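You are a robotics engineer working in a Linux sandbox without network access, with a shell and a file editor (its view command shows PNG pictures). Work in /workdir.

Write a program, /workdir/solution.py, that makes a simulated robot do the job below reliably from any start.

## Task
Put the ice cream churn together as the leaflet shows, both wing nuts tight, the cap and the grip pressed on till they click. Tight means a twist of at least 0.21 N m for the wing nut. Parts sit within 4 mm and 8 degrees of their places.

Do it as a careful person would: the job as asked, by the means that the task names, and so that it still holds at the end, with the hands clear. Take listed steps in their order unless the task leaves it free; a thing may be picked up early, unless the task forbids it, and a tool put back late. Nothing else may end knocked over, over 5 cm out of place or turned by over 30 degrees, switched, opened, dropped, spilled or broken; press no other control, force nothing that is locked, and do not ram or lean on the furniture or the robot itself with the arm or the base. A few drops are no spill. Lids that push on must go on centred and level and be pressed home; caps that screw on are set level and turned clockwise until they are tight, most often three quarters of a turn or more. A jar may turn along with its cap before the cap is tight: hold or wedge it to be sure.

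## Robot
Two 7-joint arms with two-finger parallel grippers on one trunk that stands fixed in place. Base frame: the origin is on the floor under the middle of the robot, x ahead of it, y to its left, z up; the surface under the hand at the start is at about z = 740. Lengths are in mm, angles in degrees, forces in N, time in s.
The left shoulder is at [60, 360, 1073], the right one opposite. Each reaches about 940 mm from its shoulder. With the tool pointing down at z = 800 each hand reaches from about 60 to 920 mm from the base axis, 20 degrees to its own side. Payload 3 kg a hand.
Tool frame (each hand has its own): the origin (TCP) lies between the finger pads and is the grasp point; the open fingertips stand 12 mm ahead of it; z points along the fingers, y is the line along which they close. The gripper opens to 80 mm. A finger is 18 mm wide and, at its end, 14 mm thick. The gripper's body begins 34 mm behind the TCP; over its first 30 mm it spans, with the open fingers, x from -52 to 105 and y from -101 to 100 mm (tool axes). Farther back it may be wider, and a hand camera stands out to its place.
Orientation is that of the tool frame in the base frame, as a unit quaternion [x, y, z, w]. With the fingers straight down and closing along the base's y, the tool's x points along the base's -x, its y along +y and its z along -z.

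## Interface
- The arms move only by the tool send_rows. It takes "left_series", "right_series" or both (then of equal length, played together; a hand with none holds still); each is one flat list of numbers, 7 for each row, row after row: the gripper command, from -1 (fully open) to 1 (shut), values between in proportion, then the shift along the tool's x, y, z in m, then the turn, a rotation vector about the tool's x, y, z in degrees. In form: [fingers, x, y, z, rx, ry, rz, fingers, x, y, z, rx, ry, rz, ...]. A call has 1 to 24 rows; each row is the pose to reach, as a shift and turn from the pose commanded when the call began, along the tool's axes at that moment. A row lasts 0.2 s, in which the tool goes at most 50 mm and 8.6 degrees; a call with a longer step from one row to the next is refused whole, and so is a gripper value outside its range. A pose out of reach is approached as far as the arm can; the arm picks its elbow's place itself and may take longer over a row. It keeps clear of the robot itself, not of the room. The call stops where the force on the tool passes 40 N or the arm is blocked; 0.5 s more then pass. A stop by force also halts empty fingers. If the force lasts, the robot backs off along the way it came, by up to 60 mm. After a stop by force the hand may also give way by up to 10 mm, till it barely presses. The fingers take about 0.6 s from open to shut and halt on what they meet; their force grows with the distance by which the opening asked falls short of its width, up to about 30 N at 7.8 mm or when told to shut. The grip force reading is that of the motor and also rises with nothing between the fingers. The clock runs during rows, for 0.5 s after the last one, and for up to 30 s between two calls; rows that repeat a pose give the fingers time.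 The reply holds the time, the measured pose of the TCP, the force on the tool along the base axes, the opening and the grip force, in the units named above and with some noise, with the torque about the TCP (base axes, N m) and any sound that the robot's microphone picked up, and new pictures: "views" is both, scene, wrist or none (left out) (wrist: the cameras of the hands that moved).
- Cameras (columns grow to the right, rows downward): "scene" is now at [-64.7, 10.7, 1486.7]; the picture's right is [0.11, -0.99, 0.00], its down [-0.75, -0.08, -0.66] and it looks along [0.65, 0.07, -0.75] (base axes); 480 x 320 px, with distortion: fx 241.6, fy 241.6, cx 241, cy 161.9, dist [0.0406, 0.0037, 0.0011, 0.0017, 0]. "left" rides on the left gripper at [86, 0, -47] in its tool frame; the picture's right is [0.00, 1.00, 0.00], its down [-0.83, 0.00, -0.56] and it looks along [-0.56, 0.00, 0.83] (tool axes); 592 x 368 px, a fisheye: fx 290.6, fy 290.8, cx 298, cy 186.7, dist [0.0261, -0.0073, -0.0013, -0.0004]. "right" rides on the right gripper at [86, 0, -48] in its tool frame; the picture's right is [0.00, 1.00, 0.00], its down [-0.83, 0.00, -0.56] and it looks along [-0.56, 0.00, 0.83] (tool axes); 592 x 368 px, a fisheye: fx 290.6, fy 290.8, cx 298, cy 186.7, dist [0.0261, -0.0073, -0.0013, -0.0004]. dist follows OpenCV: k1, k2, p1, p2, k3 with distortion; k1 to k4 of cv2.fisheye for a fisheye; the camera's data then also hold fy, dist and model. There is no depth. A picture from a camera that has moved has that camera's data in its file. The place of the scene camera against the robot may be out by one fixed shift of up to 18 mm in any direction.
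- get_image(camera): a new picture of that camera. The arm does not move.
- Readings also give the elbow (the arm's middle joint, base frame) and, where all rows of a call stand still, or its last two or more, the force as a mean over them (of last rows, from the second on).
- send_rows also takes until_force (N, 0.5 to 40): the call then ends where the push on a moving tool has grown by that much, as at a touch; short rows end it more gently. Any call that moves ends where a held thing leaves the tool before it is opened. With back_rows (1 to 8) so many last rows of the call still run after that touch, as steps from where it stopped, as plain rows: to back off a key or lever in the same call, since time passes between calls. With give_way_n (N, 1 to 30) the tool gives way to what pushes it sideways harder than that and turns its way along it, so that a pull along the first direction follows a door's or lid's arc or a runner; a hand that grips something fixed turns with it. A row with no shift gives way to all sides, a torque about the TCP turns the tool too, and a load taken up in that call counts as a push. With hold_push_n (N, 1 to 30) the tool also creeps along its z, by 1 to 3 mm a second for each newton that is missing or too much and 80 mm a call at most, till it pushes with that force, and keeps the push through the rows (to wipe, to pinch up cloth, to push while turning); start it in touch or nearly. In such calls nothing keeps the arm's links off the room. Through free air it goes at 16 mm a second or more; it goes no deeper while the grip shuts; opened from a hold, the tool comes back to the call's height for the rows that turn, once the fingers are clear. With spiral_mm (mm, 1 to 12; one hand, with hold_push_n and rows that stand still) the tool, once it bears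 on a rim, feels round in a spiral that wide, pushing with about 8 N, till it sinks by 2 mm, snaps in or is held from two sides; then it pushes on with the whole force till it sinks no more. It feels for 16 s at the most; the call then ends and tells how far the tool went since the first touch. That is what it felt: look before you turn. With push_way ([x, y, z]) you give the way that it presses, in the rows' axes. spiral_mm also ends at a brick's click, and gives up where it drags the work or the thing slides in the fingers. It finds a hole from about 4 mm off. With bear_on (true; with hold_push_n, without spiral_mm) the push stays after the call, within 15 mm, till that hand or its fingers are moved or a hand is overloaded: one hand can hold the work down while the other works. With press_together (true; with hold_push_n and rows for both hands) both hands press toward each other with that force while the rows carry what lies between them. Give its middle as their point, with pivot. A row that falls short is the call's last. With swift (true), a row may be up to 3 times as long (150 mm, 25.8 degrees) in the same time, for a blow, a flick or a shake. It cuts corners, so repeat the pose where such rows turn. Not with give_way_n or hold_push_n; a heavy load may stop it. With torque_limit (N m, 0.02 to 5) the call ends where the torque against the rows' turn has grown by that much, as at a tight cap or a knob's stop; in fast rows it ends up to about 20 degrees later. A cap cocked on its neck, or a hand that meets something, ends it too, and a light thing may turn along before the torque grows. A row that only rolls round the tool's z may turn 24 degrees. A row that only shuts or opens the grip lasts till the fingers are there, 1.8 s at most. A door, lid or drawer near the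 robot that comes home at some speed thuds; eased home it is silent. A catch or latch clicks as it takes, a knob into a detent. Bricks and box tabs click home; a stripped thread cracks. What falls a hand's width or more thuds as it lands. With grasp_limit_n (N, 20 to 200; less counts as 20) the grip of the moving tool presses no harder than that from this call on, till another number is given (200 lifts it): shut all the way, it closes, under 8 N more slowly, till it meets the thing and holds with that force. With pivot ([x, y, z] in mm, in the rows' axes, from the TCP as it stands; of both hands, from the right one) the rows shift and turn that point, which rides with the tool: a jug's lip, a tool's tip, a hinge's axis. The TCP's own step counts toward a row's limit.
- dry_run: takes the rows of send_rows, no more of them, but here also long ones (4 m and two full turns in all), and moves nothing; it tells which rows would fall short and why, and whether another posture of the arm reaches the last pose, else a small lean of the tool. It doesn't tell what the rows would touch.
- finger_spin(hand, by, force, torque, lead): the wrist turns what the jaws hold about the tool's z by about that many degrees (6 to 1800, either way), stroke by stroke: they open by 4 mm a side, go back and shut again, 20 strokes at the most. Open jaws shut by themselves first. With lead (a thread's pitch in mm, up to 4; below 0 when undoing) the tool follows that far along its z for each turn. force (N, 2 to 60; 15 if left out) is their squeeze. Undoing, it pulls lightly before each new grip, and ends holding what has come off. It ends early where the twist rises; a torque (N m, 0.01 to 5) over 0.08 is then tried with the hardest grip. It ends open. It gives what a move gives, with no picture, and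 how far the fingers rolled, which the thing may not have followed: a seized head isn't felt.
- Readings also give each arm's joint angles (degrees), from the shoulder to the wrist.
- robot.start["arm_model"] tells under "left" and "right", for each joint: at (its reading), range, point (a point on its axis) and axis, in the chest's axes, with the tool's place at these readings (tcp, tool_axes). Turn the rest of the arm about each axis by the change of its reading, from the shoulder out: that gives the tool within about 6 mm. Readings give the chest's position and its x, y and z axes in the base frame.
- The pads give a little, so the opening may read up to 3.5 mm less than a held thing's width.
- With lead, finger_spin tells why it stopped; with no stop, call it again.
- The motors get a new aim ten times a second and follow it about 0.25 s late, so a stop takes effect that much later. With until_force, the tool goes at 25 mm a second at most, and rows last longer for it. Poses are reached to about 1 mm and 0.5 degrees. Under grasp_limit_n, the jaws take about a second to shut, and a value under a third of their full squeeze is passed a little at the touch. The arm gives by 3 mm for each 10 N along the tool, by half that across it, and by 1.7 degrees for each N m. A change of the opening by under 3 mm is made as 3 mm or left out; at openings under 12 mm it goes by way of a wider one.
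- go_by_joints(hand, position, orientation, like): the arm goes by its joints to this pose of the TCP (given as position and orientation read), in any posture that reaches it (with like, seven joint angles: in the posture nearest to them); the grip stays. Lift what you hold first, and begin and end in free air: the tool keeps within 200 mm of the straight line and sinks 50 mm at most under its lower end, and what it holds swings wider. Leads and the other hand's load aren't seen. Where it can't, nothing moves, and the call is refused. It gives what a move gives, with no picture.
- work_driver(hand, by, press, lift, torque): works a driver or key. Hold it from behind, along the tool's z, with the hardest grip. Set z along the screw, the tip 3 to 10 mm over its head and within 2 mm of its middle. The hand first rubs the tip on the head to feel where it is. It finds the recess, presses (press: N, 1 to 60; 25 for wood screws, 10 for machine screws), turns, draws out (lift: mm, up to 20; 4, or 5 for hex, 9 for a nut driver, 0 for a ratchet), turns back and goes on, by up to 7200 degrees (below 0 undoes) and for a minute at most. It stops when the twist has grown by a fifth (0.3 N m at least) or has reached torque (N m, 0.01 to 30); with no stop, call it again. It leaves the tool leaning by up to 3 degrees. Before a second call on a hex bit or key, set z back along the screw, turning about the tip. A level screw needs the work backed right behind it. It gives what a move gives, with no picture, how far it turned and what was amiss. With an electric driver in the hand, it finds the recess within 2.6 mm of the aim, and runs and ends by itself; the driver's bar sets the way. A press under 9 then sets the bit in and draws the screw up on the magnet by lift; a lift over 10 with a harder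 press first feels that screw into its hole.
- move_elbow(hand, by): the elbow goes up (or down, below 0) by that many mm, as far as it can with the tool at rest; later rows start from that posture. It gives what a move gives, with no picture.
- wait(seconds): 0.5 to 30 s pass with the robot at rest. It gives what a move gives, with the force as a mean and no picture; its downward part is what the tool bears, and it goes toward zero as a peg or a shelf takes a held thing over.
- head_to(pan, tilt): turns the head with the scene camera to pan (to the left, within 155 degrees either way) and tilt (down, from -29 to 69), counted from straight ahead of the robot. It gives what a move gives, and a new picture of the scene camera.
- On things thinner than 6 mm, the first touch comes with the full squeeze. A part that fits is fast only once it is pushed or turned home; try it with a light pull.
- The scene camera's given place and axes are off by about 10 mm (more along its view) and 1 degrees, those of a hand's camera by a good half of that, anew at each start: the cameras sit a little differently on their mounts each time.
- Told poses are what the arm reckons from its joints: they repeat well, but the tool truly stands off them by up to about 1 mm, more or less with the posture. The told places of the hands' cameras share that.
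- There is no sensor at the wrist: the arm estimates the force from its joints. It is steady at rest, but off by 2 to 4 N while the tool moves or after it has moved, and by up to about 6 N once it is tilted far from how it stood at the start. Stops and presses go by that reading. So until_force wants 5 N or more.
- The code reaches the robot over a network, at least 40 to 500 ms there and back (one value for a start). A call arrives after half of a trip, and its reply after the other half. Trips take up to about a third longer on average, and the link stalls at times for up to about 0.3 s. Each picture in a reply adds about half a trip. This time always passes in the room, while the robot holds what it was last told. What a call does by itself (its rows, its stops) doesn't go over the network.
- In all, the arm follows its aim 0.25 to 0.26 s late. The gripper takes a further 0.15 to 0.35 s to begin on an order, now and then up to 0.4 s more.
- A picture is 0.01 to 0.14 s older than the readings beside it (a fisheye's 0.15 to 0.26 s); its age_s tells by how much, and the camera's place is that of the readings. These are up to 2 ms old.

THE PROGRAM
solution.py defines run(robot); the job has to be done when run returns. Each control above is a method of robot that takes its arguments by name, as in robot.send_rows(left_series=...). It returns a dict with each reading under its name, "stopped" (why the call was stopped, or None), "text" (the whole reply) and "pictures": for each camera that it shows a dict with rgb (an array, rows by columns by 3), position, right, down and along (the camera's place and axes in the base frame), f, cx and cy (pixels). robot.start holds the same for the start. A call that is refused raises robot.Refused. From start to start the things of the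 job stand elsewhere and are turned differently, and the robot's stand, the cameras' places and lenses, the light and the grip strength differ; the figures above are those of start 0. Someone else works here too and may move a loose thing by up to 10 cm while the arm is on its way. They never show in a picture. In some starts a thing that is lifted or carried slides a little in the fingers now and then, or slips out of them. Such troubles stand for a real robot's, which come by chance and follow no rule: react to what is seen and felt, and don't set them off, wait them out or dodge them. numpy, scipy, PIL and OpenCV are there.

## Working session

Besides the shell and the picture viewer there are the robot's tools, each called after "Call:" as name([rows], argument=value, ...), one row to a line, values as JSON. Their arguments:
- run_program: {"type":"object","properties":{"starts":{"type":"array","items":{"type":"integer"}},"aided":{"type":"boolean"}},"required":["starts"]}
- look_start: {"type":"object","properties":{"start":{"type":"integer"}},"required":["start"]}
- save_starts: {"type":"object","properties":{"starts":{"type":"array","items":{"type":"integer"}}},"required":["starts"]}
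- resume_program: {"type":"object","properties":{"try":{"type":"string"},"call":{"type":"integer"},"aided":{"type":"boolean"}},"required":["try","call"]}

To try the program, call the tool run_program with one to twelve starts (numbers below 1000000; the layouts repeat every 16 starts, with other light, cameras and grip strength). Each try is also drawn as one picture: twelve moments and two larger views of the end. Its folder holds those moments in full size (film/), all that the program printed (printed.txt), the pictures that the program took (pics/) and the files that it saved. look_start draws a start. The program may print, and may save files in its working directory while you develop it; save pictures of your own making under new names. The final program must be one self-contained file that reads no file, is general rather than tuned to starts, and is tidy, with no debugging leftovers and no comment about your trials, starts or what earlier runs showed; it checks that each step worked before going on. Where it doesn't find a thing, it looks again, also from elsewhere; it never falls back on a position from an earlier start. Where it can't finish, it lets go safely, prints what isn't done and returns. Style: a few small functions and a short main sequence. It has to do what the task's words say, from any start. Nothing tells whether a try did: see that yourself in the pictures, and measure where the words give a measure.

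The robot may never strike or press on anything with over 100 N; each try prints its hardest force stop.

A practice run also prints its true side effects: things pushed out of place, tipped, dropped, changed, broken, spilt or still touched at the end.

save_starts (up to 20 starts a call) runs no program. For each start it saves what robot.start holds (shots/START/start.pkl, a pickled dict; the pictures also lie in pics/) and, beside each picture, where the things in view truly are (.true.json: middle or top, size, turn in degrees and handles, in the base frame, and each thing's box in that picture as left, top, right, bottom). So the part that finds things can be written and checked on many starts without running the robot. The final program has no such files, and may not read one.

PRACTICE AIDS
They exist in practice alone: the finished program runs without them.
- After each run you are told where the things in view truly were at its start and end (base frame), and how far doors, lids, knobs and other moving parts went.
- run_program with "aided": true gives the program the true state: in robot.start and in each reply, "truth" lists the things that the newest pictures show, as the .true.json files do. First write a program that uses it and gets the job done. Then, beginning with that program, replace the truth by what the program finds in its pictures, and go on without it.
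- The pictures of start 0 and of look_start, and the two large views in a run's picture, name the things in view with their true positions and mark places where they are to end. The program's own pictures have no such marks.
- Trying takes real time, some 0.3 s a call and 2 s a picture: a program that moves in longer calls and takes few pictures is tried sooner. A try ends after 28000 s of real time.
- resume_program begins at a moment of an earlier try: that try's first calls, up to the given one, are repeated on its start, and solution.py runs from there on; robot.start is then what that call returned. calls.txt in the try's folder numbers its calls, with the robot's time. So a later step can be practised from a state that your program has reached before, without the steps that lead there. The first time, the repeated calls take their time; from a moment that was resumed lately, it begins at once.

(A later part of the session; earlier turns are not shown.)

```bash
cd /workdir/dev; wc -l src/*.py; cat mk.sh; cat src/a_geometry.py src/b_arm.py
```

```text
  128 src/a_geometry.py
  159 src/b_arm.py
  201 src/c_shapes.py
  232 src/d_vision.py
  108 src/e_find.py
  210 src/f_bench.py
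  199 src/g_plan.py
   80 src/h_look.py
  140 src/i_handle.py
  154 src/j_job.py
  160 src/k_fasten.py
   72 src/k_room.py
  148 src/l_main.py
 1991 total
#!/bin/bash
cd /workdir/dev; cat src/*.py z_log.py z_tr.py "$@" > ../solution.py; cd /tmp; python3 -c "import sys; sys.path.insert(0,'/workdir'); import solution"; python3 -m pyflakes /workdir/solution.py 2>/dev/null | head
"""Puts the ice cream churn together as its leaflet shows.

Each part is found with the hand cameras, measured by fitting a model of its edges, measured again
in the fingers, and lowered onto a seat that was measured with the same camera.
Lengths are in mm, angles in degrees, forces in N. A pose is a 4 x 4 matrix.
"""
import collections
import contextlib
import functools
import heapq
import itertools
import math

import cv2
import numpy as np
from scipy.ndimage import maximum_filter1d
from scipy.spatial.distance import cdist
from scipy.spatial.transform import Rotation

TABLE = 740.0
WIDE = 80.0
UP = np.array([0.0, 0.0, 1.0])
ANY_YAW = range(0, 360, 30)


class Failed(Exception):
    """A step did not work."""


class Slipped(Failed):
    """A part slid in the fingers or fell out of them."""


# ---------------------------------------------------------------- poses

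def pose(x=0.0, y=0.0, z=0.0, yaw=0.0):
    """An upright pose."""
    c, s = math.cos(math.radians(yaw)), math.sin(math.radians(yaw))
    return np.array([[c, -s, 0, x], [s, c, 0, y], [0, 0, 1, z], [0, 0, 0, 1.0]])


def turn(vector):
    """A rotation about the origin, from a rotation vector in degrees."""
    T = np.eye(4)
    T[:3, :3] = cv2.Rodrigues(np.radians(np.asarray(vector, float)))[0]
    return T


def about(point, T):
    """The motion T with its rotation taken about a point."""
    return pose(*point) @ T @ pose(*-np.asarray(point))


def turn_of(T):
    """A pose's rotation vector in degrees."""
    return Rotation.from_matrix(T[:3, :3]).as_rotvec(degrees=True)


def inverse(T):
    out = np.eye(4)
    out[:3, :3] = T[:3, :3].T
    out[:3, 3] = -T[:3, :3].T @ T[:3, 3]
    return out


def apply(T, points):
    return np.asarray(points, float) @ T[:3, :3].T + T[:3, 3]


def raised(T, dz):
    return pose(z=dz) @ T


def tool_at(x, y, z, yaw=0.0, pitch=0.0, roll=0.0):
    """The tool pointing down. At yaw 0 its camera is on the robot's side; pitch lowers it, roll lowers a finger."""
    return pose(x, y, z, yaw) @ turn([roll, 0, 0]) @ turn([0, 180 - pitch, 0])


def yaw_pitch(T):
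    """The yaw and pitch of a tool pose."""
    yaw = math.degrees(math.atan2(-T[0, 1], T[1, 1]))
    return yaw, math.degrees(math.atan2(T[:3, 2] @ heading(yaw), -T[2, 2]))


def heading(yaw):
    """The level unit vector at a yaw."""
    return pose(yaw=yaw)[:3, 0]


def bearing(v):
    """The yaw of a vector."""
    return math.degrees(math.atan2(v[1], v[0]))


def yaw_of(T):
    """The yaw of a pose's x axis."""
    return bearing(T[:3, 0])


def wrap(angle, period=360.0):
    return (angle + period / 2) % period - period / 2


def lean(T):
    """The angle between a pose's z and the vertical."""
    return math.degrees(math.acos(np.clip(T[2, 2], -1, 1)))


def level(T):
    """A pose set upright."""
    return pose(*T[:3, 3], yaw_of(T))


def apart(A, B):
    """The horizontal distance between two poses."""
    return float(np.hypot(*(A[:2, 3] - B[:2, 3])))


def alike(A, B, distance=15, angle=20):
    """Whether two poses differ by less than this."""
    return apart(A, B) < distance and np.trace(A[:3, :3].T @ B[:3, :3]) > 1 + 2 * math.cos(math.radians(angle))


def tipped(tilt, yaw=0.0):
    """An upright thing turned about its z, and then tipped over about the x axis."""
    return turn([tilt, 0, 0]) @ pose(yaw=yaw)


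# ---------------------------------------------------------------- the arms

class Chain:
    """The joints of one arm."""

    def __init__(self, start, side):
        model = start["arm_model"][side]
        chest = np.array(start["chest position"])
        self.at = np.array(model["at"])
        self.low, self.high = np.array(model["range"]).T
        self.points = np.array(model["point"]) + chest
        self.axes = np.array([a / np.linalg.norm(a) for a in np.array(model["axis"])])
        self.tool = np.eye(4)
        self.tool[:3, :3] = Rotation.from_matrix(np.array(model["tool_axes"]).T).as_matrix()
        self.tool[:3, 3] = np.array(model["tcp"]) + chest
        self.shoulder = self.points[0]
        self.sign = 1 if side == "left" else -1

    def forward(self, q):
        """The tool's pose, and each joint's point and axis."""
        R, t = np.eye(3), np.zeros(3)
        points, axes = np.empty((7, 3)), np.empty((7, 3))
        for i, angle in enumerate(np.radians(q - self.at)):
            points[i], axes[i] = R @ self.points[i] + t, R @ self.axes[i]
            R = R @ cv2.Rodrigues(self.axes[i] * angle)[0]
            t = points[i] - R @ self.points[i]
        T = np.eye(4)
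        T[:3, :3], T[:3, 3] = R, t
        return T @ self.tool, points, axes

    def twist(self, T):
        """The tool's yaw against the arm's plane, counted the way the last joint can get there."""
        yaw = self.sign * (yaw_pitch(T)[0] - bearing(T[:3, 3] - self.shoulder))
        return wrap(yaw + 45) - 45

    def yaw(self, T):
        """The tool's yaw, counted in the same way."""
        return self.sign * self.twist(T) + bearing(T[:3, 3] - self.shoulder)

    def solve(self, T):
        """Joint angles with the elbow up for a tool pose, or None."""
        azimuth = bearing(T[:3, 3] - self.shoulder)
        q = np.array([-self.sign * azimuth, 25, 0, 110, 0, 45, self.twist(T)])
        middle, half = (self.high + self.low) / 2, (self.high - self.low) / 2
        for _ in range(30):
            now, points, axes = self.forward(q)
            error = np.r_[(T[:3, 3] - now[:3, 3]) / 300, cv2.Rodrigues(T[:3, :3] @ now[:3, :3].T)[0].ravel()]
            size = np.linalg.norm(error)
            if size < 0.003:
                return q
            J = np.r_[np.cross(axes, now[:3, 3] - points).T / 300, axes.T]
            ease = np.maximum(1 - ((q - middle) / half) ** 6, 0.02) * [1, 1, 0.3, 1, 1, 1, 1]
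            step = ease * (J.T @ np.linalg.solve((J * ease) @ J.T + 1e-3 * np.eye(6), error * min(1, 0.4 / size)))
            q = np.clip(q + np.degrees(step), self.low, self.high)
        return None

    def slack(self, q):
        """How many degrees the posture keeps from a joint's end, a stretched elbow and a stretched wrist."""
        return float(min((q - self.low).min(), (self.high - q).min(), q[3] - 30, q[5] - 14))

    def balls(self, q):
        """Centres of balls, 52 mm in radius, that cover the wrist and the forearm."""
        T, points, axes = self.forward(q)
        fore = points[4] + np.linspace(0, 0.7, 5)[:, None] * (points[3] - points[4])
        sides = np.array([[75], [50]]) * axes[5]
        return np.r_[fore, fore[:2] + sides, fore[:2] - sides, apply(T, [[0, 0, -165], [0, 0, -230]])]


class Hand:
    """One arm with its gripper and camera.

    mount is how far the camera truly sits off its told place. load is the part in the fingers, grasp its
    measured pose in the tool frame and planned the one that was aimed at. jaws is the opening asked for.
    """

    def __init__(self, robot, side):
        self.robot, self.side = robot, side
        self.chain = Chain(robot.start, side)
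        self.mount, self.table_tint = np.zeros(6), None
        self.load, self.grasp, self.planned, self.held_width = None, None, None, 0.0
        self.clicks = 0
        self.read(robot.start)
        self.jaws = float(np.clip(self.width, 0, WIDE))

    def read(self, reply):
        """Takes in the readings of a reply, and notices if the held part is gone."""
        self.reply = reply
        self.pose = np.eye(4)
        self.pose[:3, :3] = Rotation.from_quat(reply[self.side + "_orientation"]).as_matrix()
        self.pose[:3, 3] = reply[self.side + "_position"]
        self.force = np.array(reply[self.side + "_contact_force"], float)
        self.width = reply[self.side + "_grip_width"]
        self.joints = np.array(reply[self.side + "_joint angles"], float)
        self.torque = np.array(reply[self.side + "_torque"], float)
        for line in reply["text"].splitlines():
            if line.startswith("heard"):
                self.clicks += line.count("snap") + line.count("click") - line.count("pop")
        if self.load and ("left the tool" in (reply["stopped"] or "") or self.width < max(self.held_width - 6, 1)):
            part, self.load = self.load, None
            part.lose()
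            raise Slipped(f"the {part.name} slipped out of the fingers")
        if self.load:
            self.load.pose = self.pose @ self.grasp

    def call(self, control, **arguments):
        """Works one of the robot's controls. Returns why it stopped, or None."""
        try:
            self.read(getattr(self.robot, control)(**arguments))
        except self.robot.Refused as refusal:
            raise Failed(f"the {self.side} arm refused a move: {refusal}") from None
        return self.reply["stopped"]

    def hold(self, part, grasp):
        """Notes what is in the fingers, and its pose in the tool frame."""
        self.load, self.grasp, self.held_width = part, grasp, self.width
        if part:
            part.pose = self.pose @ grasp

    def send(self, poses, **options):
        """One call with a row for each pose. Returns why it stopped, or None."""
        steps = [inverse(self.pose) @ T for T in poses]
        rows = [float(v) for step in steps for v in (1 - self.jaws / 40, *step[:3, 3] / 1000, *turn_of(step))]
        return self.call("send_rows", **{self.side + "_series": rows}, **options)

    def follow(self, waypoints, step=40.0, angle=7.5, **options):
        """Goes through the waypoints in straight lines. Returns why it stopped, or None."""
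        for _ in range(15):
            rows = []
            for A, B in zip([self.pose] + waypoints[:-1], waypoints):
                shift, rotation = B[:3, 3] - A[:3, 3], turn_of(inverse(A) @ B)
                n = math.ceil(max(np.linalg.norm(shift) / step, np.linalg.norm(rotation) / angle, 0.1) - 0.01)
                rows += [pose(*(shift * k / n)) @ A @ turn(rotation * k / n) for k in range(1, n + 1)]
            count = min(24, int(170 / angle))
            stopped, waypoints = self.send(rows[:count], **options), rows[count:]
            if stopped or not waypoints:
                return stopped
        return "the arm keeps falling short"

    def move(self, T, **options):
        return self.follow([T], **options)

    def unwind(self, T):
        """Goes to a pose by the joints, into the plain posture with the elbow up."""
        self.call("go_by_joints", hand=self.side, position=T[:3, 3].tolist(), like=self.chain.solve(T).tolist(),
                  orientation=Rotation.from_matrix(T[:3, :3]).as_quat().tolist())

    def open(self, width=WIDE):
        self.jaws = width
        self.send([self.pose])

    def shut(self):
        self.open(0.0)

    def look(self):
        """A picture taken at rest."""
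        self.send([self.pose], views="wrist")
        return View(self.reply["pictures"][self.side], self)
```

```bash
cd /workdir/dev; cat src/c_shapes.py src/d_vision.py
```

```text
# ---------------------------------------------------------------- models of the parts

def stencil(loops):
    """A test for whether 2D points lie well inside an outline; further loops are holes in it."""
    low = np.min(loops[0], axis=0) - 1
    size = np.ceil((np.max(loops[0], axis=0) + 1 - low) * 5).astype(int)
    mask = np.zeros(size[::-1], np.uint8)
    cv2.fillPoly(mask, [np.round((np.array(loop) - low) * 5).astype(np.int32) for loop in loops], 1)
    mask = cv2.erode(mask, np.ones((5, 5), np.uint8)).astype(bool)

    def inside(u, v):
        i = np.clip((u - low[0]) * 5 + 0.5, 0, size[0] - 1).astype(int)
        return mask[np.clip((v - low[1]) * 5 + 0.5, 0, size[1] - 1).astype(int), i]
    return inside


def spread(a, b, step):
    n = max(1, round(np.linalg.norm(np.subtract(b, a)) / step))
    return a + ((np.arange(n) + 0.5) / n)[:, None] * np.subtract(b, a)


def edge(a, b, normal1, normal2, step):
    """Rows of point, tangent and the normals of both faces along a straight edge."""
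    tangent = np.subtract(b, a) / np.linalg.norm(np.subtract(b, a))
    return [[p, tangent, normal1, normal2] for p in spread(a, b, step)]


def lathe(outline, step, x=0.0):
    """A turned solid; the outline of (radius, height) corners runs anticlockwise."""
    corners = np.array([[r, 0, z] for r, z in outline], float)
    runs = np.roll(corners, -1, axis=0) - corners
    normals = np.c_[runs[:, 2], runs[:, 1], -runs[:, 0]] / np.linalg.norm(runs, axis=1)[:, None]
    rows = []
    for i, corner in enumerate(corners):
        ring = np.array([corner, [0, 1, 0], normals[i - 1], normals[i]])
        count = max(12, round(2 * math.pi * corner[0] / step)) if corner[0] > 0 else 0
        rows += [apply(pose(yaw=360 * k / count), ring) for k in range(count)]
        if normals[i][0] > 0.3:
            sides = [apply(pose(yaw=a), normals[i]) for a in (-5, 5)]
            seam = np.array(edge(corner, corner + runs[i], *sides, step))
            rows += [row for a in range(0, 360, 10) for row in apply(pose(yaw=a), seam)]
    rows = np.array(rows)
    rows[:, 0, 0] += x
    flat = stencil([outline + [(-r, z) for r, z in outline[::-1]]] if outline[0][0] == 0 else [outline])
    return rows, lambda p: flat(np.hypot(p[..., 0] - x, p[..., 1]), p[..., 2])


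def prism(loops, bottom, top, step, frame=np.eye(4)):
    """An extruded solid; the first loop runs anticlockwise, and so do the holes that follow it."""
    rows = []
    for k, loop in enumerate(loops):
        corners = np.c_[loop, np.zeros(len(loop))]
        runs = np.roll(corners, -1, axis=0) - corners
        normals = np.cross(runs, UP) / np.linalg.norm(runs, axis=1)[:, None] * (-1 if k else 1)
        for i, corner in enumerate(corners):
            for z, face in ((bottom, -UP), (top, UP)):
                rows += edge(corner + z * UP, corner + runs[i] + z * UP, normals[i], face, step)
            rows += edge(corner + bottom * UP, corner + top * UP, normals[i - 1], normals[i], step)
    rows = np.array(rows) @ frame[:3, :3].T
    rows[:, 0] += frame[:3, 3]
    flat, back = stencil(loops), inverse(frame)

    def inside(points):
        p = apply(back, points)
        return flat(p[..., 0], p[..., 1]) & (p[..., 2] > bottom + 0.3) & (p[..., 2] < top - 0.3)
    return rows, inside


def disc(radius, x=0.0, count=24):
    return [(x + radius * math.cos(a), radius * math.sin(a)) for a in np.arange(count) * 2 * math.pi / count]


def oblong(x0, x1, half):
    return [(x0, -half), (x1, -half), (x1, half), (x0, half)]


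def pin(radius, bottom, top, x=0.0):
    return lathe([(0, bottom), (radius, bottom), (radius, top - 0.8), (radius - 0.8, top), (0, top)], 1.5, x)


class Shape:
    """A rigid part: the edges that a camera can see, and the room that it takes.

    It looks the same after a turn by period (0 if it is round). Its colour shows all over its
    upper side or, while it stands, just at the spots given.
    """

    def __init__(self, *solids, colour=None, period=0, spots=None):
        self.colour, self.period = colour, period
        self.tests = [inside for _, inside in solids]
        self.pieces = [rows[:, 0] for rows, _ in solids]
        self.points, self.tangents, *self.normals = np.concatenate([rows for rows, _ in solids]).swapaxes(0, 1)
        self.crease = (self.normals[0] * self.normals[1]).sum(1) < 0.75
        self.low, self.high = self.points.min(0), self.points.max(0)
        self.middle = (self.low + self.high) / 2
        self.radius = float(np.linalg.norm(self.points - self.middle, axis=1).max())
        cloud = np.random.default_rng(0).uniform(self.low, self.high, (20000, 3))
        cloud = cloud[self.inside(cloud)]
        self.filling, self.top_spots = cloud[:400], cloud[:80] if spots is None else np.array(spots)
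        points = np.r_[self.points, cloud]
        self.bulk = points[np.unique(np.round(points / 6), axis=0, return_index=True)[1]]

    def inside(self, points):
        return np.any([test(points) for test in self.tests], axis=0)

    def spots(self, T):
        """Where the part's colour shows when it is at T."""
        if lean(T) < 30:
            return apply(T, self.top_spots)
        heights = self.filling @ T[2, :3]
        return apply(T, self.filling[np.argsort(heights < heights.max() - 20, kind="stable")[:80]])

    def aligned(self, T, like):
        """The pose that looks just as T does and is turned the least from another."""
        R = T[:3, :3].T @ like[:3, :3]
        angle = bearing([R[0, 0] + R[1, 1], R[1, 0] - R[0, 1]])
        return T @ pose(yaw=angle - (wrap(angle, self.period) if self.period else 0))

    def hides(self, T, points, eye):
        """Which points the part, standing at T, hides from the eye."""
        start = apply(inverse(T), points)
        way = apply(inverse(T), eye) - start
        length = np.linalg.norm(way, axis=1)
        way /= length[:, None]
        with np.errstate(divide="ignore", invalid="ignore"):
            ends = np.sort([(self.low - start) / way, (self.high - start) / way], axis=0)
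        near, far = np.maximum(ends[0].max(1), 0.5), np.minimum(ends[1].min(1), length)
        hidden = far > near
        depth = near[hidden, None] + (far - near)[hidden, None] * np.linspace(0, 1, 36) ** 1.5
        hidden[hidden] = self.inside(start[hidden, None] + depth[..., None] * way[hidden, None]).any(1)
        return hidden

    def edges(self, T, eye, others=()):
        """The points and tangents of the edges in sight, and which of them are outlines."""
        to_eye = apply(inverse(T), eye) - self.points
        first, second = ((n * to_eye).sum(1) > 0 for n in self.normals)
        outline = first != second
        keep = np.flatnonzero(outline | (self.crease & first))
        for shape, at in [(self, T), *others]:
            keep = keep[~shape.hides(at, apply(T, self.points[keep]), eye)]
        return apply(T, self.points[keep]), self.tangents[keep] @ T[:3, :3].T, outline[keep]


class Group:
    """Shapes that move as one with the first of them."""

    def __init__(self, placed):
        first, T = placed[0]
        self.middle, self.aligned = first.middle, first.aligned
        self.members = [(shape, inverse(T) @ at) for shape, at in placed]

    def edges(self, T, eye, others=()):
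        placed = [(shape, T @ at) for shape, at in self.members]
        found = [shape.edges(at, eye, [*others, *placed[:i], *placed[i + 1:]]) for i, (shape, at) in enumerate(placed)]
        return [np.concatenate(column) for column in zip(*found)]


# A colour is a range of hue, of saturation and of brightness, all measured against the table's.
OAK = ((-57, -29), (0.28, 9), (-9, 9))
BEECH = ((-64, -24), (0.15, 0.55), (-9, 9))
BRASS = ((-82, -53), (0.25, 9), (-9, 9))
RED = ((-10, 34), (0.25, 9), (-9, 9))
BLUE = ((97, 165), (0.2, 9), (-9, 9))
STEEL = ((42, 86), (0.11, 0.35), (-9, 9))
CREAM = ((15, 92), (0.06, 0.25), (-0.5, 9))
WHITE = ((25, 112), (0.08, 0.3), (0.0, 9))
BLACK = ((-180, 180), (0, 0.35), (-9, -0.5))

STUD = 95.0
CRANK_PIN = 58.0
WING = [(5.5, 2), (12.9, 5.1), (16.4, 14.2), (14.7, 19.5), (9.4, 20), (4.5, 9.8)]
PADDLE = [oblong(4, 35, 38), [(5.6, -30), (28.4, -30), (28.4, -4), (5.6, -4)], [(5.6, 4), (28.4, 4), (28.4, 30), (5.6, 30)]]
BAR = [(112, -11), (112, 11), (20, 22), (-20, 22), (-112, 11), (-112, -11), (-20, -22), (20, -22)]
ARM = [(10, 8.9), (10, -8.9)] + [(60.3 + y, -x) for x, y in disc(8.9, count=12)[:7]]

TUB = Shape(
    lathe([(0, 0), (72, 0), (82, 124.5), (73, 124.5), (63.7, 14), (0, 14)], 7),
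    lathe([(43, 13), (47.2, 13), (47.2, 24.5), (43, 24.5)], 7),
    *(prism([oblong(80.2, 108, 12)], 135.5, 138.7, 4, pose(yaw=yaw)) for yaw in (0, 180)),
    *(pin(3, 138, 164, x) for x in (-STUD, STUD)),
    colour=OAK, period=180, spots=[(x, y, 124) for r in (40, 75) for x, y in disc(r)])
CAN = Shape(lathe([(0, 0), (40, 0), (40, 105), (37, 105), (37, 4), (0, 4)], 5),
            colour=(STEEL, BLACK), spots=[(x, y, 104) for r in (15, 33) for x, y in disc(r)])
DASHER = Shape(
    lathe([(0, 0), (6, 0), (6, 141), (0, 141)], 4), prism([oblong(-3.9, 3.9, 3.9)], 140, 160, 2), pin(3, 159, 168),
    *(prism(PADDLE, -2, 2, 5, pose(z=38, yaw=yaw) @ turn([90, 0, 0])) for yaw in (0, 90, 180, 270)),
    colour=CREAM, period=90,
    spots=[r * heading(yaw) + z * UP for yaw in (0, 90, 180, 270) for r in (11, 18, 25, 32) for z in (4, 38, 72)])
LID = Shape(lathe([(6.2, 0), (36, 0), (36, 6), (43, 6), (43, 10), (13, 10), (13, 24), (6.2, 24)], 3), colour=BLUE)
YOKE = Shape(prism([BAR, disc(10.5), disc(3.6, STUD, 12), disc(3.6, -STUD, 12)], 0, 12, 4), colour=RED, period=180)
NUT = Shape(lathe([(3.3, 0), (7.9, 0), (6.1, 13), (3.3, 13)], 1.5),
            *(prism([WING], -1.6, 1.6, 1.5, pose(yaw=yaw) @ turn([90, 0, 0])) for yaw in (0, 180)),
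            colour=BRASS, period=180)
BUSH = Shape(lathe([(6.2, 0), (10, 0), (10, 12), (16, 12), (16, 20), (6.2, 20)], 2),
             colour=WHITE, spots=[(x, y, 20) for r in (9, 14) for x, y in disc(r)])
CRANK = Shape(prism([disc(12.9, count=36), oblong(-4.2, 4.2, 4.2)], 0, 18, 2), prism([ARM], 0, 8, 3),
              pin(4, 7, 38, CRANK_PIN), colour=RED, period=360)
CAP = Shape(lathe([(0, 0), (10, 0), (10, 13), (6, 17), (0, 17)], 1.5), colour=BLACK)
GRIP = Shape(lathe([(4.5, 0), (8.9, 0), (12.5, 12), (12.5, 36.4), (10, 40), (0.1, 40), (0.1, 31), (4.5, 31)], 2), colour=BEECH)


# ---------------------------------------------------------------- measuring in pictures

FINGER = [[(x, y, z) for x in (-9, 9) for y in (0, 14) for z in (-6, 12)],
          [(x, y, z) for x in (-10, 10) for y, z in ((8, -6), (15, -6), (14, -40), (28, -40), (27, -24))]]
FINE = (5, 3, 2, 1.5, 1.5)


class View:
    """A picture from a hand's fisheye camera, with the hand's state at that moment."""

    def __init__(self, picture, hand):
        self.hand, self.tool, self.width = hand, hand.pose, hand.width
        self.load = [(hand.load.shape, hand.load.pose)] if hand.load else []
        self.rgb = picture["rgb"]
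        self.image = cv2.GaussianBlur(np.sqrt(self.rgb.astype(np.float32) + 8) * 16, (0, 0), 0.6)
        self.told = np.eye(4)
        axes = np.array([picture["right"], picture["down"], picture["along"]]).T
        self.told[:3, :3], self.told[:3, 3] = Rotation.from_matrix(axes).as_matrix(), picture["position"]
        self.focal = np.array([picture["f"], picture["fy"]])
        self.centre = np.array([picture["cx"], picture["cy"]])
        self.lens = np.r_[picture["dist"][::-1], 1]
        self.cache = {}

    def cached(self, name, make):
        key = (name, self.hand.mount.tobytes() if name in ("camera", "open") else None)
        if key not in self.cache:
            self.cache[key] = make()
        return self.cache[key]

    @property
    def camera(self):
        mount = self.hand.mount
        return self.cached("camera", lambda: self.told @ pose(*mount[:3]) @ turn(mount[3:]))

    @property
    def eye(self):
        return self.camera[:3, 3]

    def project(self, points):
        p = (points - self.eye) @ self.camera[:3, :3]
        r = np.hypot(p[..., 0], p[..., 1]) + 1e-9
        angle = np.arctan2(r, p[..., 2])
        return p[..., :2] * (angle * np.polyval(self.lens, angle ** 2) / r)[..., None] * self.focal + self.centre

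    def shift(self, points):
        """How the points' pixels change with a shift along each base axis."""
        pixels = self.project(points + 0.1 * np.eye(4, 3)[:, None])
        return (pixels[:3] - pixels[3]).transpose(1, 2, 0) / 0.1

    def on_level(self, pixels, z):
        """Where the rays through the pixels meet a level plane."""
        m = (np.asarray(pixels, float) - self.centre) / self.focal
        angle = bent = np.hypot(m[..., 0], m[..., 1]) + 1e-9
        for _ in range(5):
            angle = bent / np.polyval(self.lens, angle ** 2)
        rays = np.concatenate([m * (np.sin(angle) / bent)[..., None], np.cos(angle)[..., None]], -1)
        rays = rays @ self.camera[:3, :3].T
        return self.eye + rays * ((z - self.eye[2]) / np.minimum(rays[..., 2], -0.05))[..., None]

    def open_mask(self):
        """The pixels that are neither at the border nor behind a finger."""
        rows, columns = np.indices(self.rgb.shape[:2])
        mask = (np.hypot(columns - self.centre[0], rows - self.centre[1]) < 1.07 * self.focal[0]).astype(np.uint8)
        for piece, side in itertools.product(FINGER, (-1, 1)):
            corners = (np.array(piece) + [0, self.width / 2, 0]) * [1, side, 1]
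            cv2.fillConvexPoly(mask, cv2.convexHull(self.project(apply(self.tool, corners)).astype(np.int32)), 0)
        return cv2.erode(mask, np.ones((7, 7), np.uint8), borderValue=0)

    def shows(self, pixels):
        return pick(self.cached("open", self.open_mask), pixels, cv2.INTER_NEAREST) > 0

    def tint(self):
        """Each pixel's red and blue against its green, as one complex number, and its brightness."""
        logs = np.log(cv2.GaussianBlur(self.rgb.astype(np.float32), (0, 0), 0.8) + 6)
        return logs[..., 0] - logs[..., 1] + 1j * (logs[..., 2] - logs[..., 1]), logs.mean(2)

    def colours(self):
        """Hue, saturation and brightness against the table's."""
        tint, light = self.tint()
        if self.hand.table_tint is None:
            shown = tint[self.open_mask() > 0]
            self.hand.table_tint = complex(np.median(shown.real), np.median(shown.imag))
        tint -= self.hand.table_tint
        table = (abs(tint) < 0.05).astype(np.float32) + 1e-4
        around = cv2.blur(light * table, (81, 81)) / cv2.blur(table, (81, 81))
        return np.dstack([np.angle(tint, deg=True), abs(tint), light - around]).astype(np.float32)

    def painted(self, colour):
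        """1 at the pixels of a colour, or of one of several, and 0 elsewhere."""
        masks = (cv2.inRange(self.cached("colours", self.colours), *bounds.T) for bounds in np.reshape(colour, (-1, 3, 2)) * 1.0)
        return self.cached(colour, lambda: np.max(list(masks), axis=0) / np.float32(255))

    def outline(self, shape, T):
        """0 at the pixels that a thing covers, 1 elsewhere."""
        mask = np.ones(self.rgb.shape[:2], np.uint8)
        for points in (apply(T, piece) for piece in shape.pieces):
            ahead = points[(points - self.eye) @ self.camera[:3, 2] > 0]
            if len(ahead):
                hull = cv2.convexHull(np.round(self.project(ahead)).astype(np.int32))
                cv2.polylines(cv2.fillConvexPoly(mask, hull, 0), [hull], True, 0, 3)
        return mask

    def uncovered(self, others):
        """1 at the pixels in sight that none of these things covers, 0 elsewhere."""
        masks = [self.cached(T.tobytes(), lambda: self.outline(shape, T)) for shape, T in [*others, *self.load]]
        return np.min([self.cached("open", self.open_mask), *masks], axis=0)

    def slopes(self):
        dx, dy = (cv2.Sobel(self.image, cv2.CV_32F, *order, scale=0.125) for order in ((1, 0), (0, 1)))
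        return np.dstack([(dx * dx).sum(2), (dx * dy).sum(2), (dy * dy).sum(2)])

    def edges(self, shape, T, others=()):
        """A model's visible edges: points, pixels, normals in the picture, and the pixels' change with a shift."""
        points, tangents, outline = shape.edges(T, self.eye, [*others, *(o for o in self.load if o[0] is not shape)])
        pixels = self.project(points)
        keep = self.shows(pixels)
        points, tangents, outline, pixels = points[keep], tangents[keep], outline[keep], pixels[keep]
        shift = self.shift(points)
        along = np.einsum("nij,nj->ni", shift, tangents)
        normals = along[:, ::-1] * [-1, 1] / (np.linalg.norm(along, axis=1)[:, None] + 1e-9)
        return points, pixels, normals, shift, np.where(outline, 1.0, 0.4)

    def support(self, pixels, normals):
        """From 0 to 1, how clearly the picture has an edge with these normals at these pixels."""
        xx, xy, yy = np.moveaxis(pick(self.cached("slopes", self.slopes), pixels), -1, 0)
        across = xx * normals[..., 0] ** 2 + 2 * xy * normals[..., 0] * normals[..., 1] + yy * normals[..., 1] ** 2
        slope = np.sqrt(np.maximum(across - 3 * (xx + yy - across), 0))
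        return slope * slope / (slope * slope + 4 * slope + 30)

    def nearest_edges(self, pixels, normals, reach):
        """How far along its normal each pixel is from an edge in the picture, and how clear that edge is."""
        steps = np.arange(-reach - 1, reach + 1.01, 0.25)
        lines = pixels[:, None] + steps[:, None] * normals[:, None]
        aside = normals[:, None, ::-1] * [-1, 1]
        profile = sum(pick(self.image, lines + k * aside, cv2.INTER_CUBIC) for k in (-0.8, 0, 0.8)) / 3
        slope = np.linalg.norm(profile[:, 4:] - profile[:, :-4], axis=2)
        before, here, after, steps = slope[:, :-2], slope[:, 1:-1], slope[:, 2:], steps[3:-3]
        merit = ((here >= before) & (here > after)) * np.sqrt(here) * np.exp(-(steps / reach) ** 2)
        best = (np.arange(len(pixels)), merit.argmax(1))
        bend = np.minimum(before[best] - 2 * here[best] + after[best], -1e-6)
        offset = steps[best[1]] + np.clip(0.125 * (before[best] - after[best]) / bend, -0.2, 0.2)
        return offset, (merit[best] > 0) * np.clip((here[best] - 2.5) / 8, 0, 1)


def pick(image, pixels, way=cv2.INTER_LINEAR):
    """An image's values at an array of pixels."""
    if pixels.size == 0:
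        return np.zeros(pixels.shape[:-1] + image.shape[2:], image.dtype)
    grid = pixels.astype(np.float32).reshape(-1, *pixels.shape[-2:])
    return cv2.remap(image, grid, None, way).reshape(pixels.shape[:-1] + image.shape[2:])


def about(point, T):
    """The motion T with its rotation taken about a point."""
    return pose(*point) @ T @ pose(*-np.asarray(point))


def slide(poses, span, steps, score, plane=np.eye(3)[:2]):
    """Slides each pose within a plane to where it scores best. Returns them, the best first."""
    line = np.linspace(-span, span, 2 * steps + 1)
    shifts = np.array(list(itertools.product(line, line))) @ plane
    scores = [score(T, shifts) for T in poses]
    return [pose(*shifts[scores[i].argmax()]) @ poses[i] for i in np.argsort(-np.max(scores, axis=1))]


def match_colour(shape, poses, views, span, steps=8):
    def score(T, shifts):
        spots = shape.spots(T) + shifts[:, None]
        return sum(pick(view.painted(shape.colour), view.project(spots)).mean(1) for view in views)
    return slide(poses, span, steps, score)


def match_edges(shape, poses, views, span, others=(), steps=8, **options):
    def score(T, shifts):
        total, count = np.zeros(len(shifts)), 10.0
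        for view in views:
            _, pixels, normals, shift, weight = view.edges(shape, T, others)
            total += view.support(pixels + (shift @ shifts.T).transpose(2, 0, 1), normals) @ weight
            count += weight.sum()
        return total / count
    return slide(poses, span, steps, score, **options)


def fit(shape, T, views, doubt, others=(), reaches=(3, 2, 1.5, 1.5), frame=np.eye(4), mount_doubt=None):
    """Fits a model's pose to the edges in the pictures. Returns it with the share of edges that agree.

    doubt is how far the pose may be off: a shift along and a turn about the axes of frame. With
    mount_doubt the camera's place on its hand is fitted too.
    """
    doubt = np.r_[doubt, np.zeros(6) if mount_doubt is None else mount_doubt] + 1e-4
    total, agreed, R = np.zeros(12), 0.0, frame[:3, :3]
    for reach in reaches:
        middle, rows = apply(T, shape.middle), []
        for view in views:
            points, pixels, normals, shift, weight = view.edges(shape, T, others)
            offset, clear = view.nearest_edges(pixels, normals, reach)
            along, axes = np.einsum("ni,nij->nj", normals, shift), view.camera[:3, :3]
            rows.append(np.c_[along @ R, np.radians(np.cross(points - middle, along)) @ R, -along @ axes,
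                              -np.radians(np.cross(points - view.eye, along)) @ axes, offset, clear, weight])
        rows = np.concatenate(rows)
        J, (offset, clear, weight) = rows[:, :12], rows[:, 12:].T
        step = np.zeros(12)
        for _ in range(8):
            trust = 4 * clear * weight / (1 + ((offset - J @ step) / (0.4 * reach)) ** 2) ** 2
            step = np.linalg.solve((J.T * trust) @ J + np.diag(doubt ** -2), (J.T * trust) @ offset - total / doubt ** 2)
        total += step
        T = pose(*R @ step[:3]) @ about(middle, turn(R @ step[3:6])) @ T
        if mount_doubt is not None:
            views[0].hand.mount = views[0].hand.mount + step[6:]
        agreed = float((clear * weight)[abs(offset - J @ step) < 0.7].sum() / (weight.sum() + 5))
    return T, agreed


def snap(shape, T, views, doubt, others=(), frame=np.eye(4)):
    """The better of two fits: to the nearest edges, and to the strong ones farther off."""
    fits = [fit(shape, T, views, doubt, others, reaches, frame) for reaches in ((3, 2, 1.5, 1.5), (14, 10, 7, 4, 3, 2, 1.5))]
    T_fit, agreed = fits[fits[1][1] > fits[0][1] + 0.02]
    return shape.aligned(T_fit, T), agreed


def calibrate(T, views):
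    """Finds where a camera sits on its hand from pictures of the tub. Returns the tub's pose and the fit's merit."""
    hand, rows, places = views[0].hand, [np.c_[np.zeros((3, 2)), np.eye(3) / 30]], [np.zeros(3)]
    for view in views:
        seen = match_edges(TUB, [raised(T, dz) for dz in range(-20, 21, 4)], [view], 24, steps=14)[0]
        seen, _ = fit(TUB, seen, [view], [3, 3, 3, 0.5, 0.5, 3])
        rows.append(np.c_[np.eye(3)[:, :2], -view.camera[:3, :3]])
        places.append(seen[:3, 3] - TABLE * UP)
    x, y, *shift = np.linalg.lstsq(np.concatenate(rows), np.concatenate(places), rcond=None)[0]
    hand.mount = hand.mount + np.r_[shift, 0, 0, 0]
    T = match_edges(TUB, [pose(x, y, TABLE, yaw) for yaw in range(0, 180, 2)], views[:3], 2, steps=1)[0]
    return fit(TUB, T, views, [3, 3, 0, 0, 0, 2], reaches=(4, 3, 3, 2, 2, 1.5, 1.5), mount_doubt=[3] * 3 + [0.8] * 3)
```

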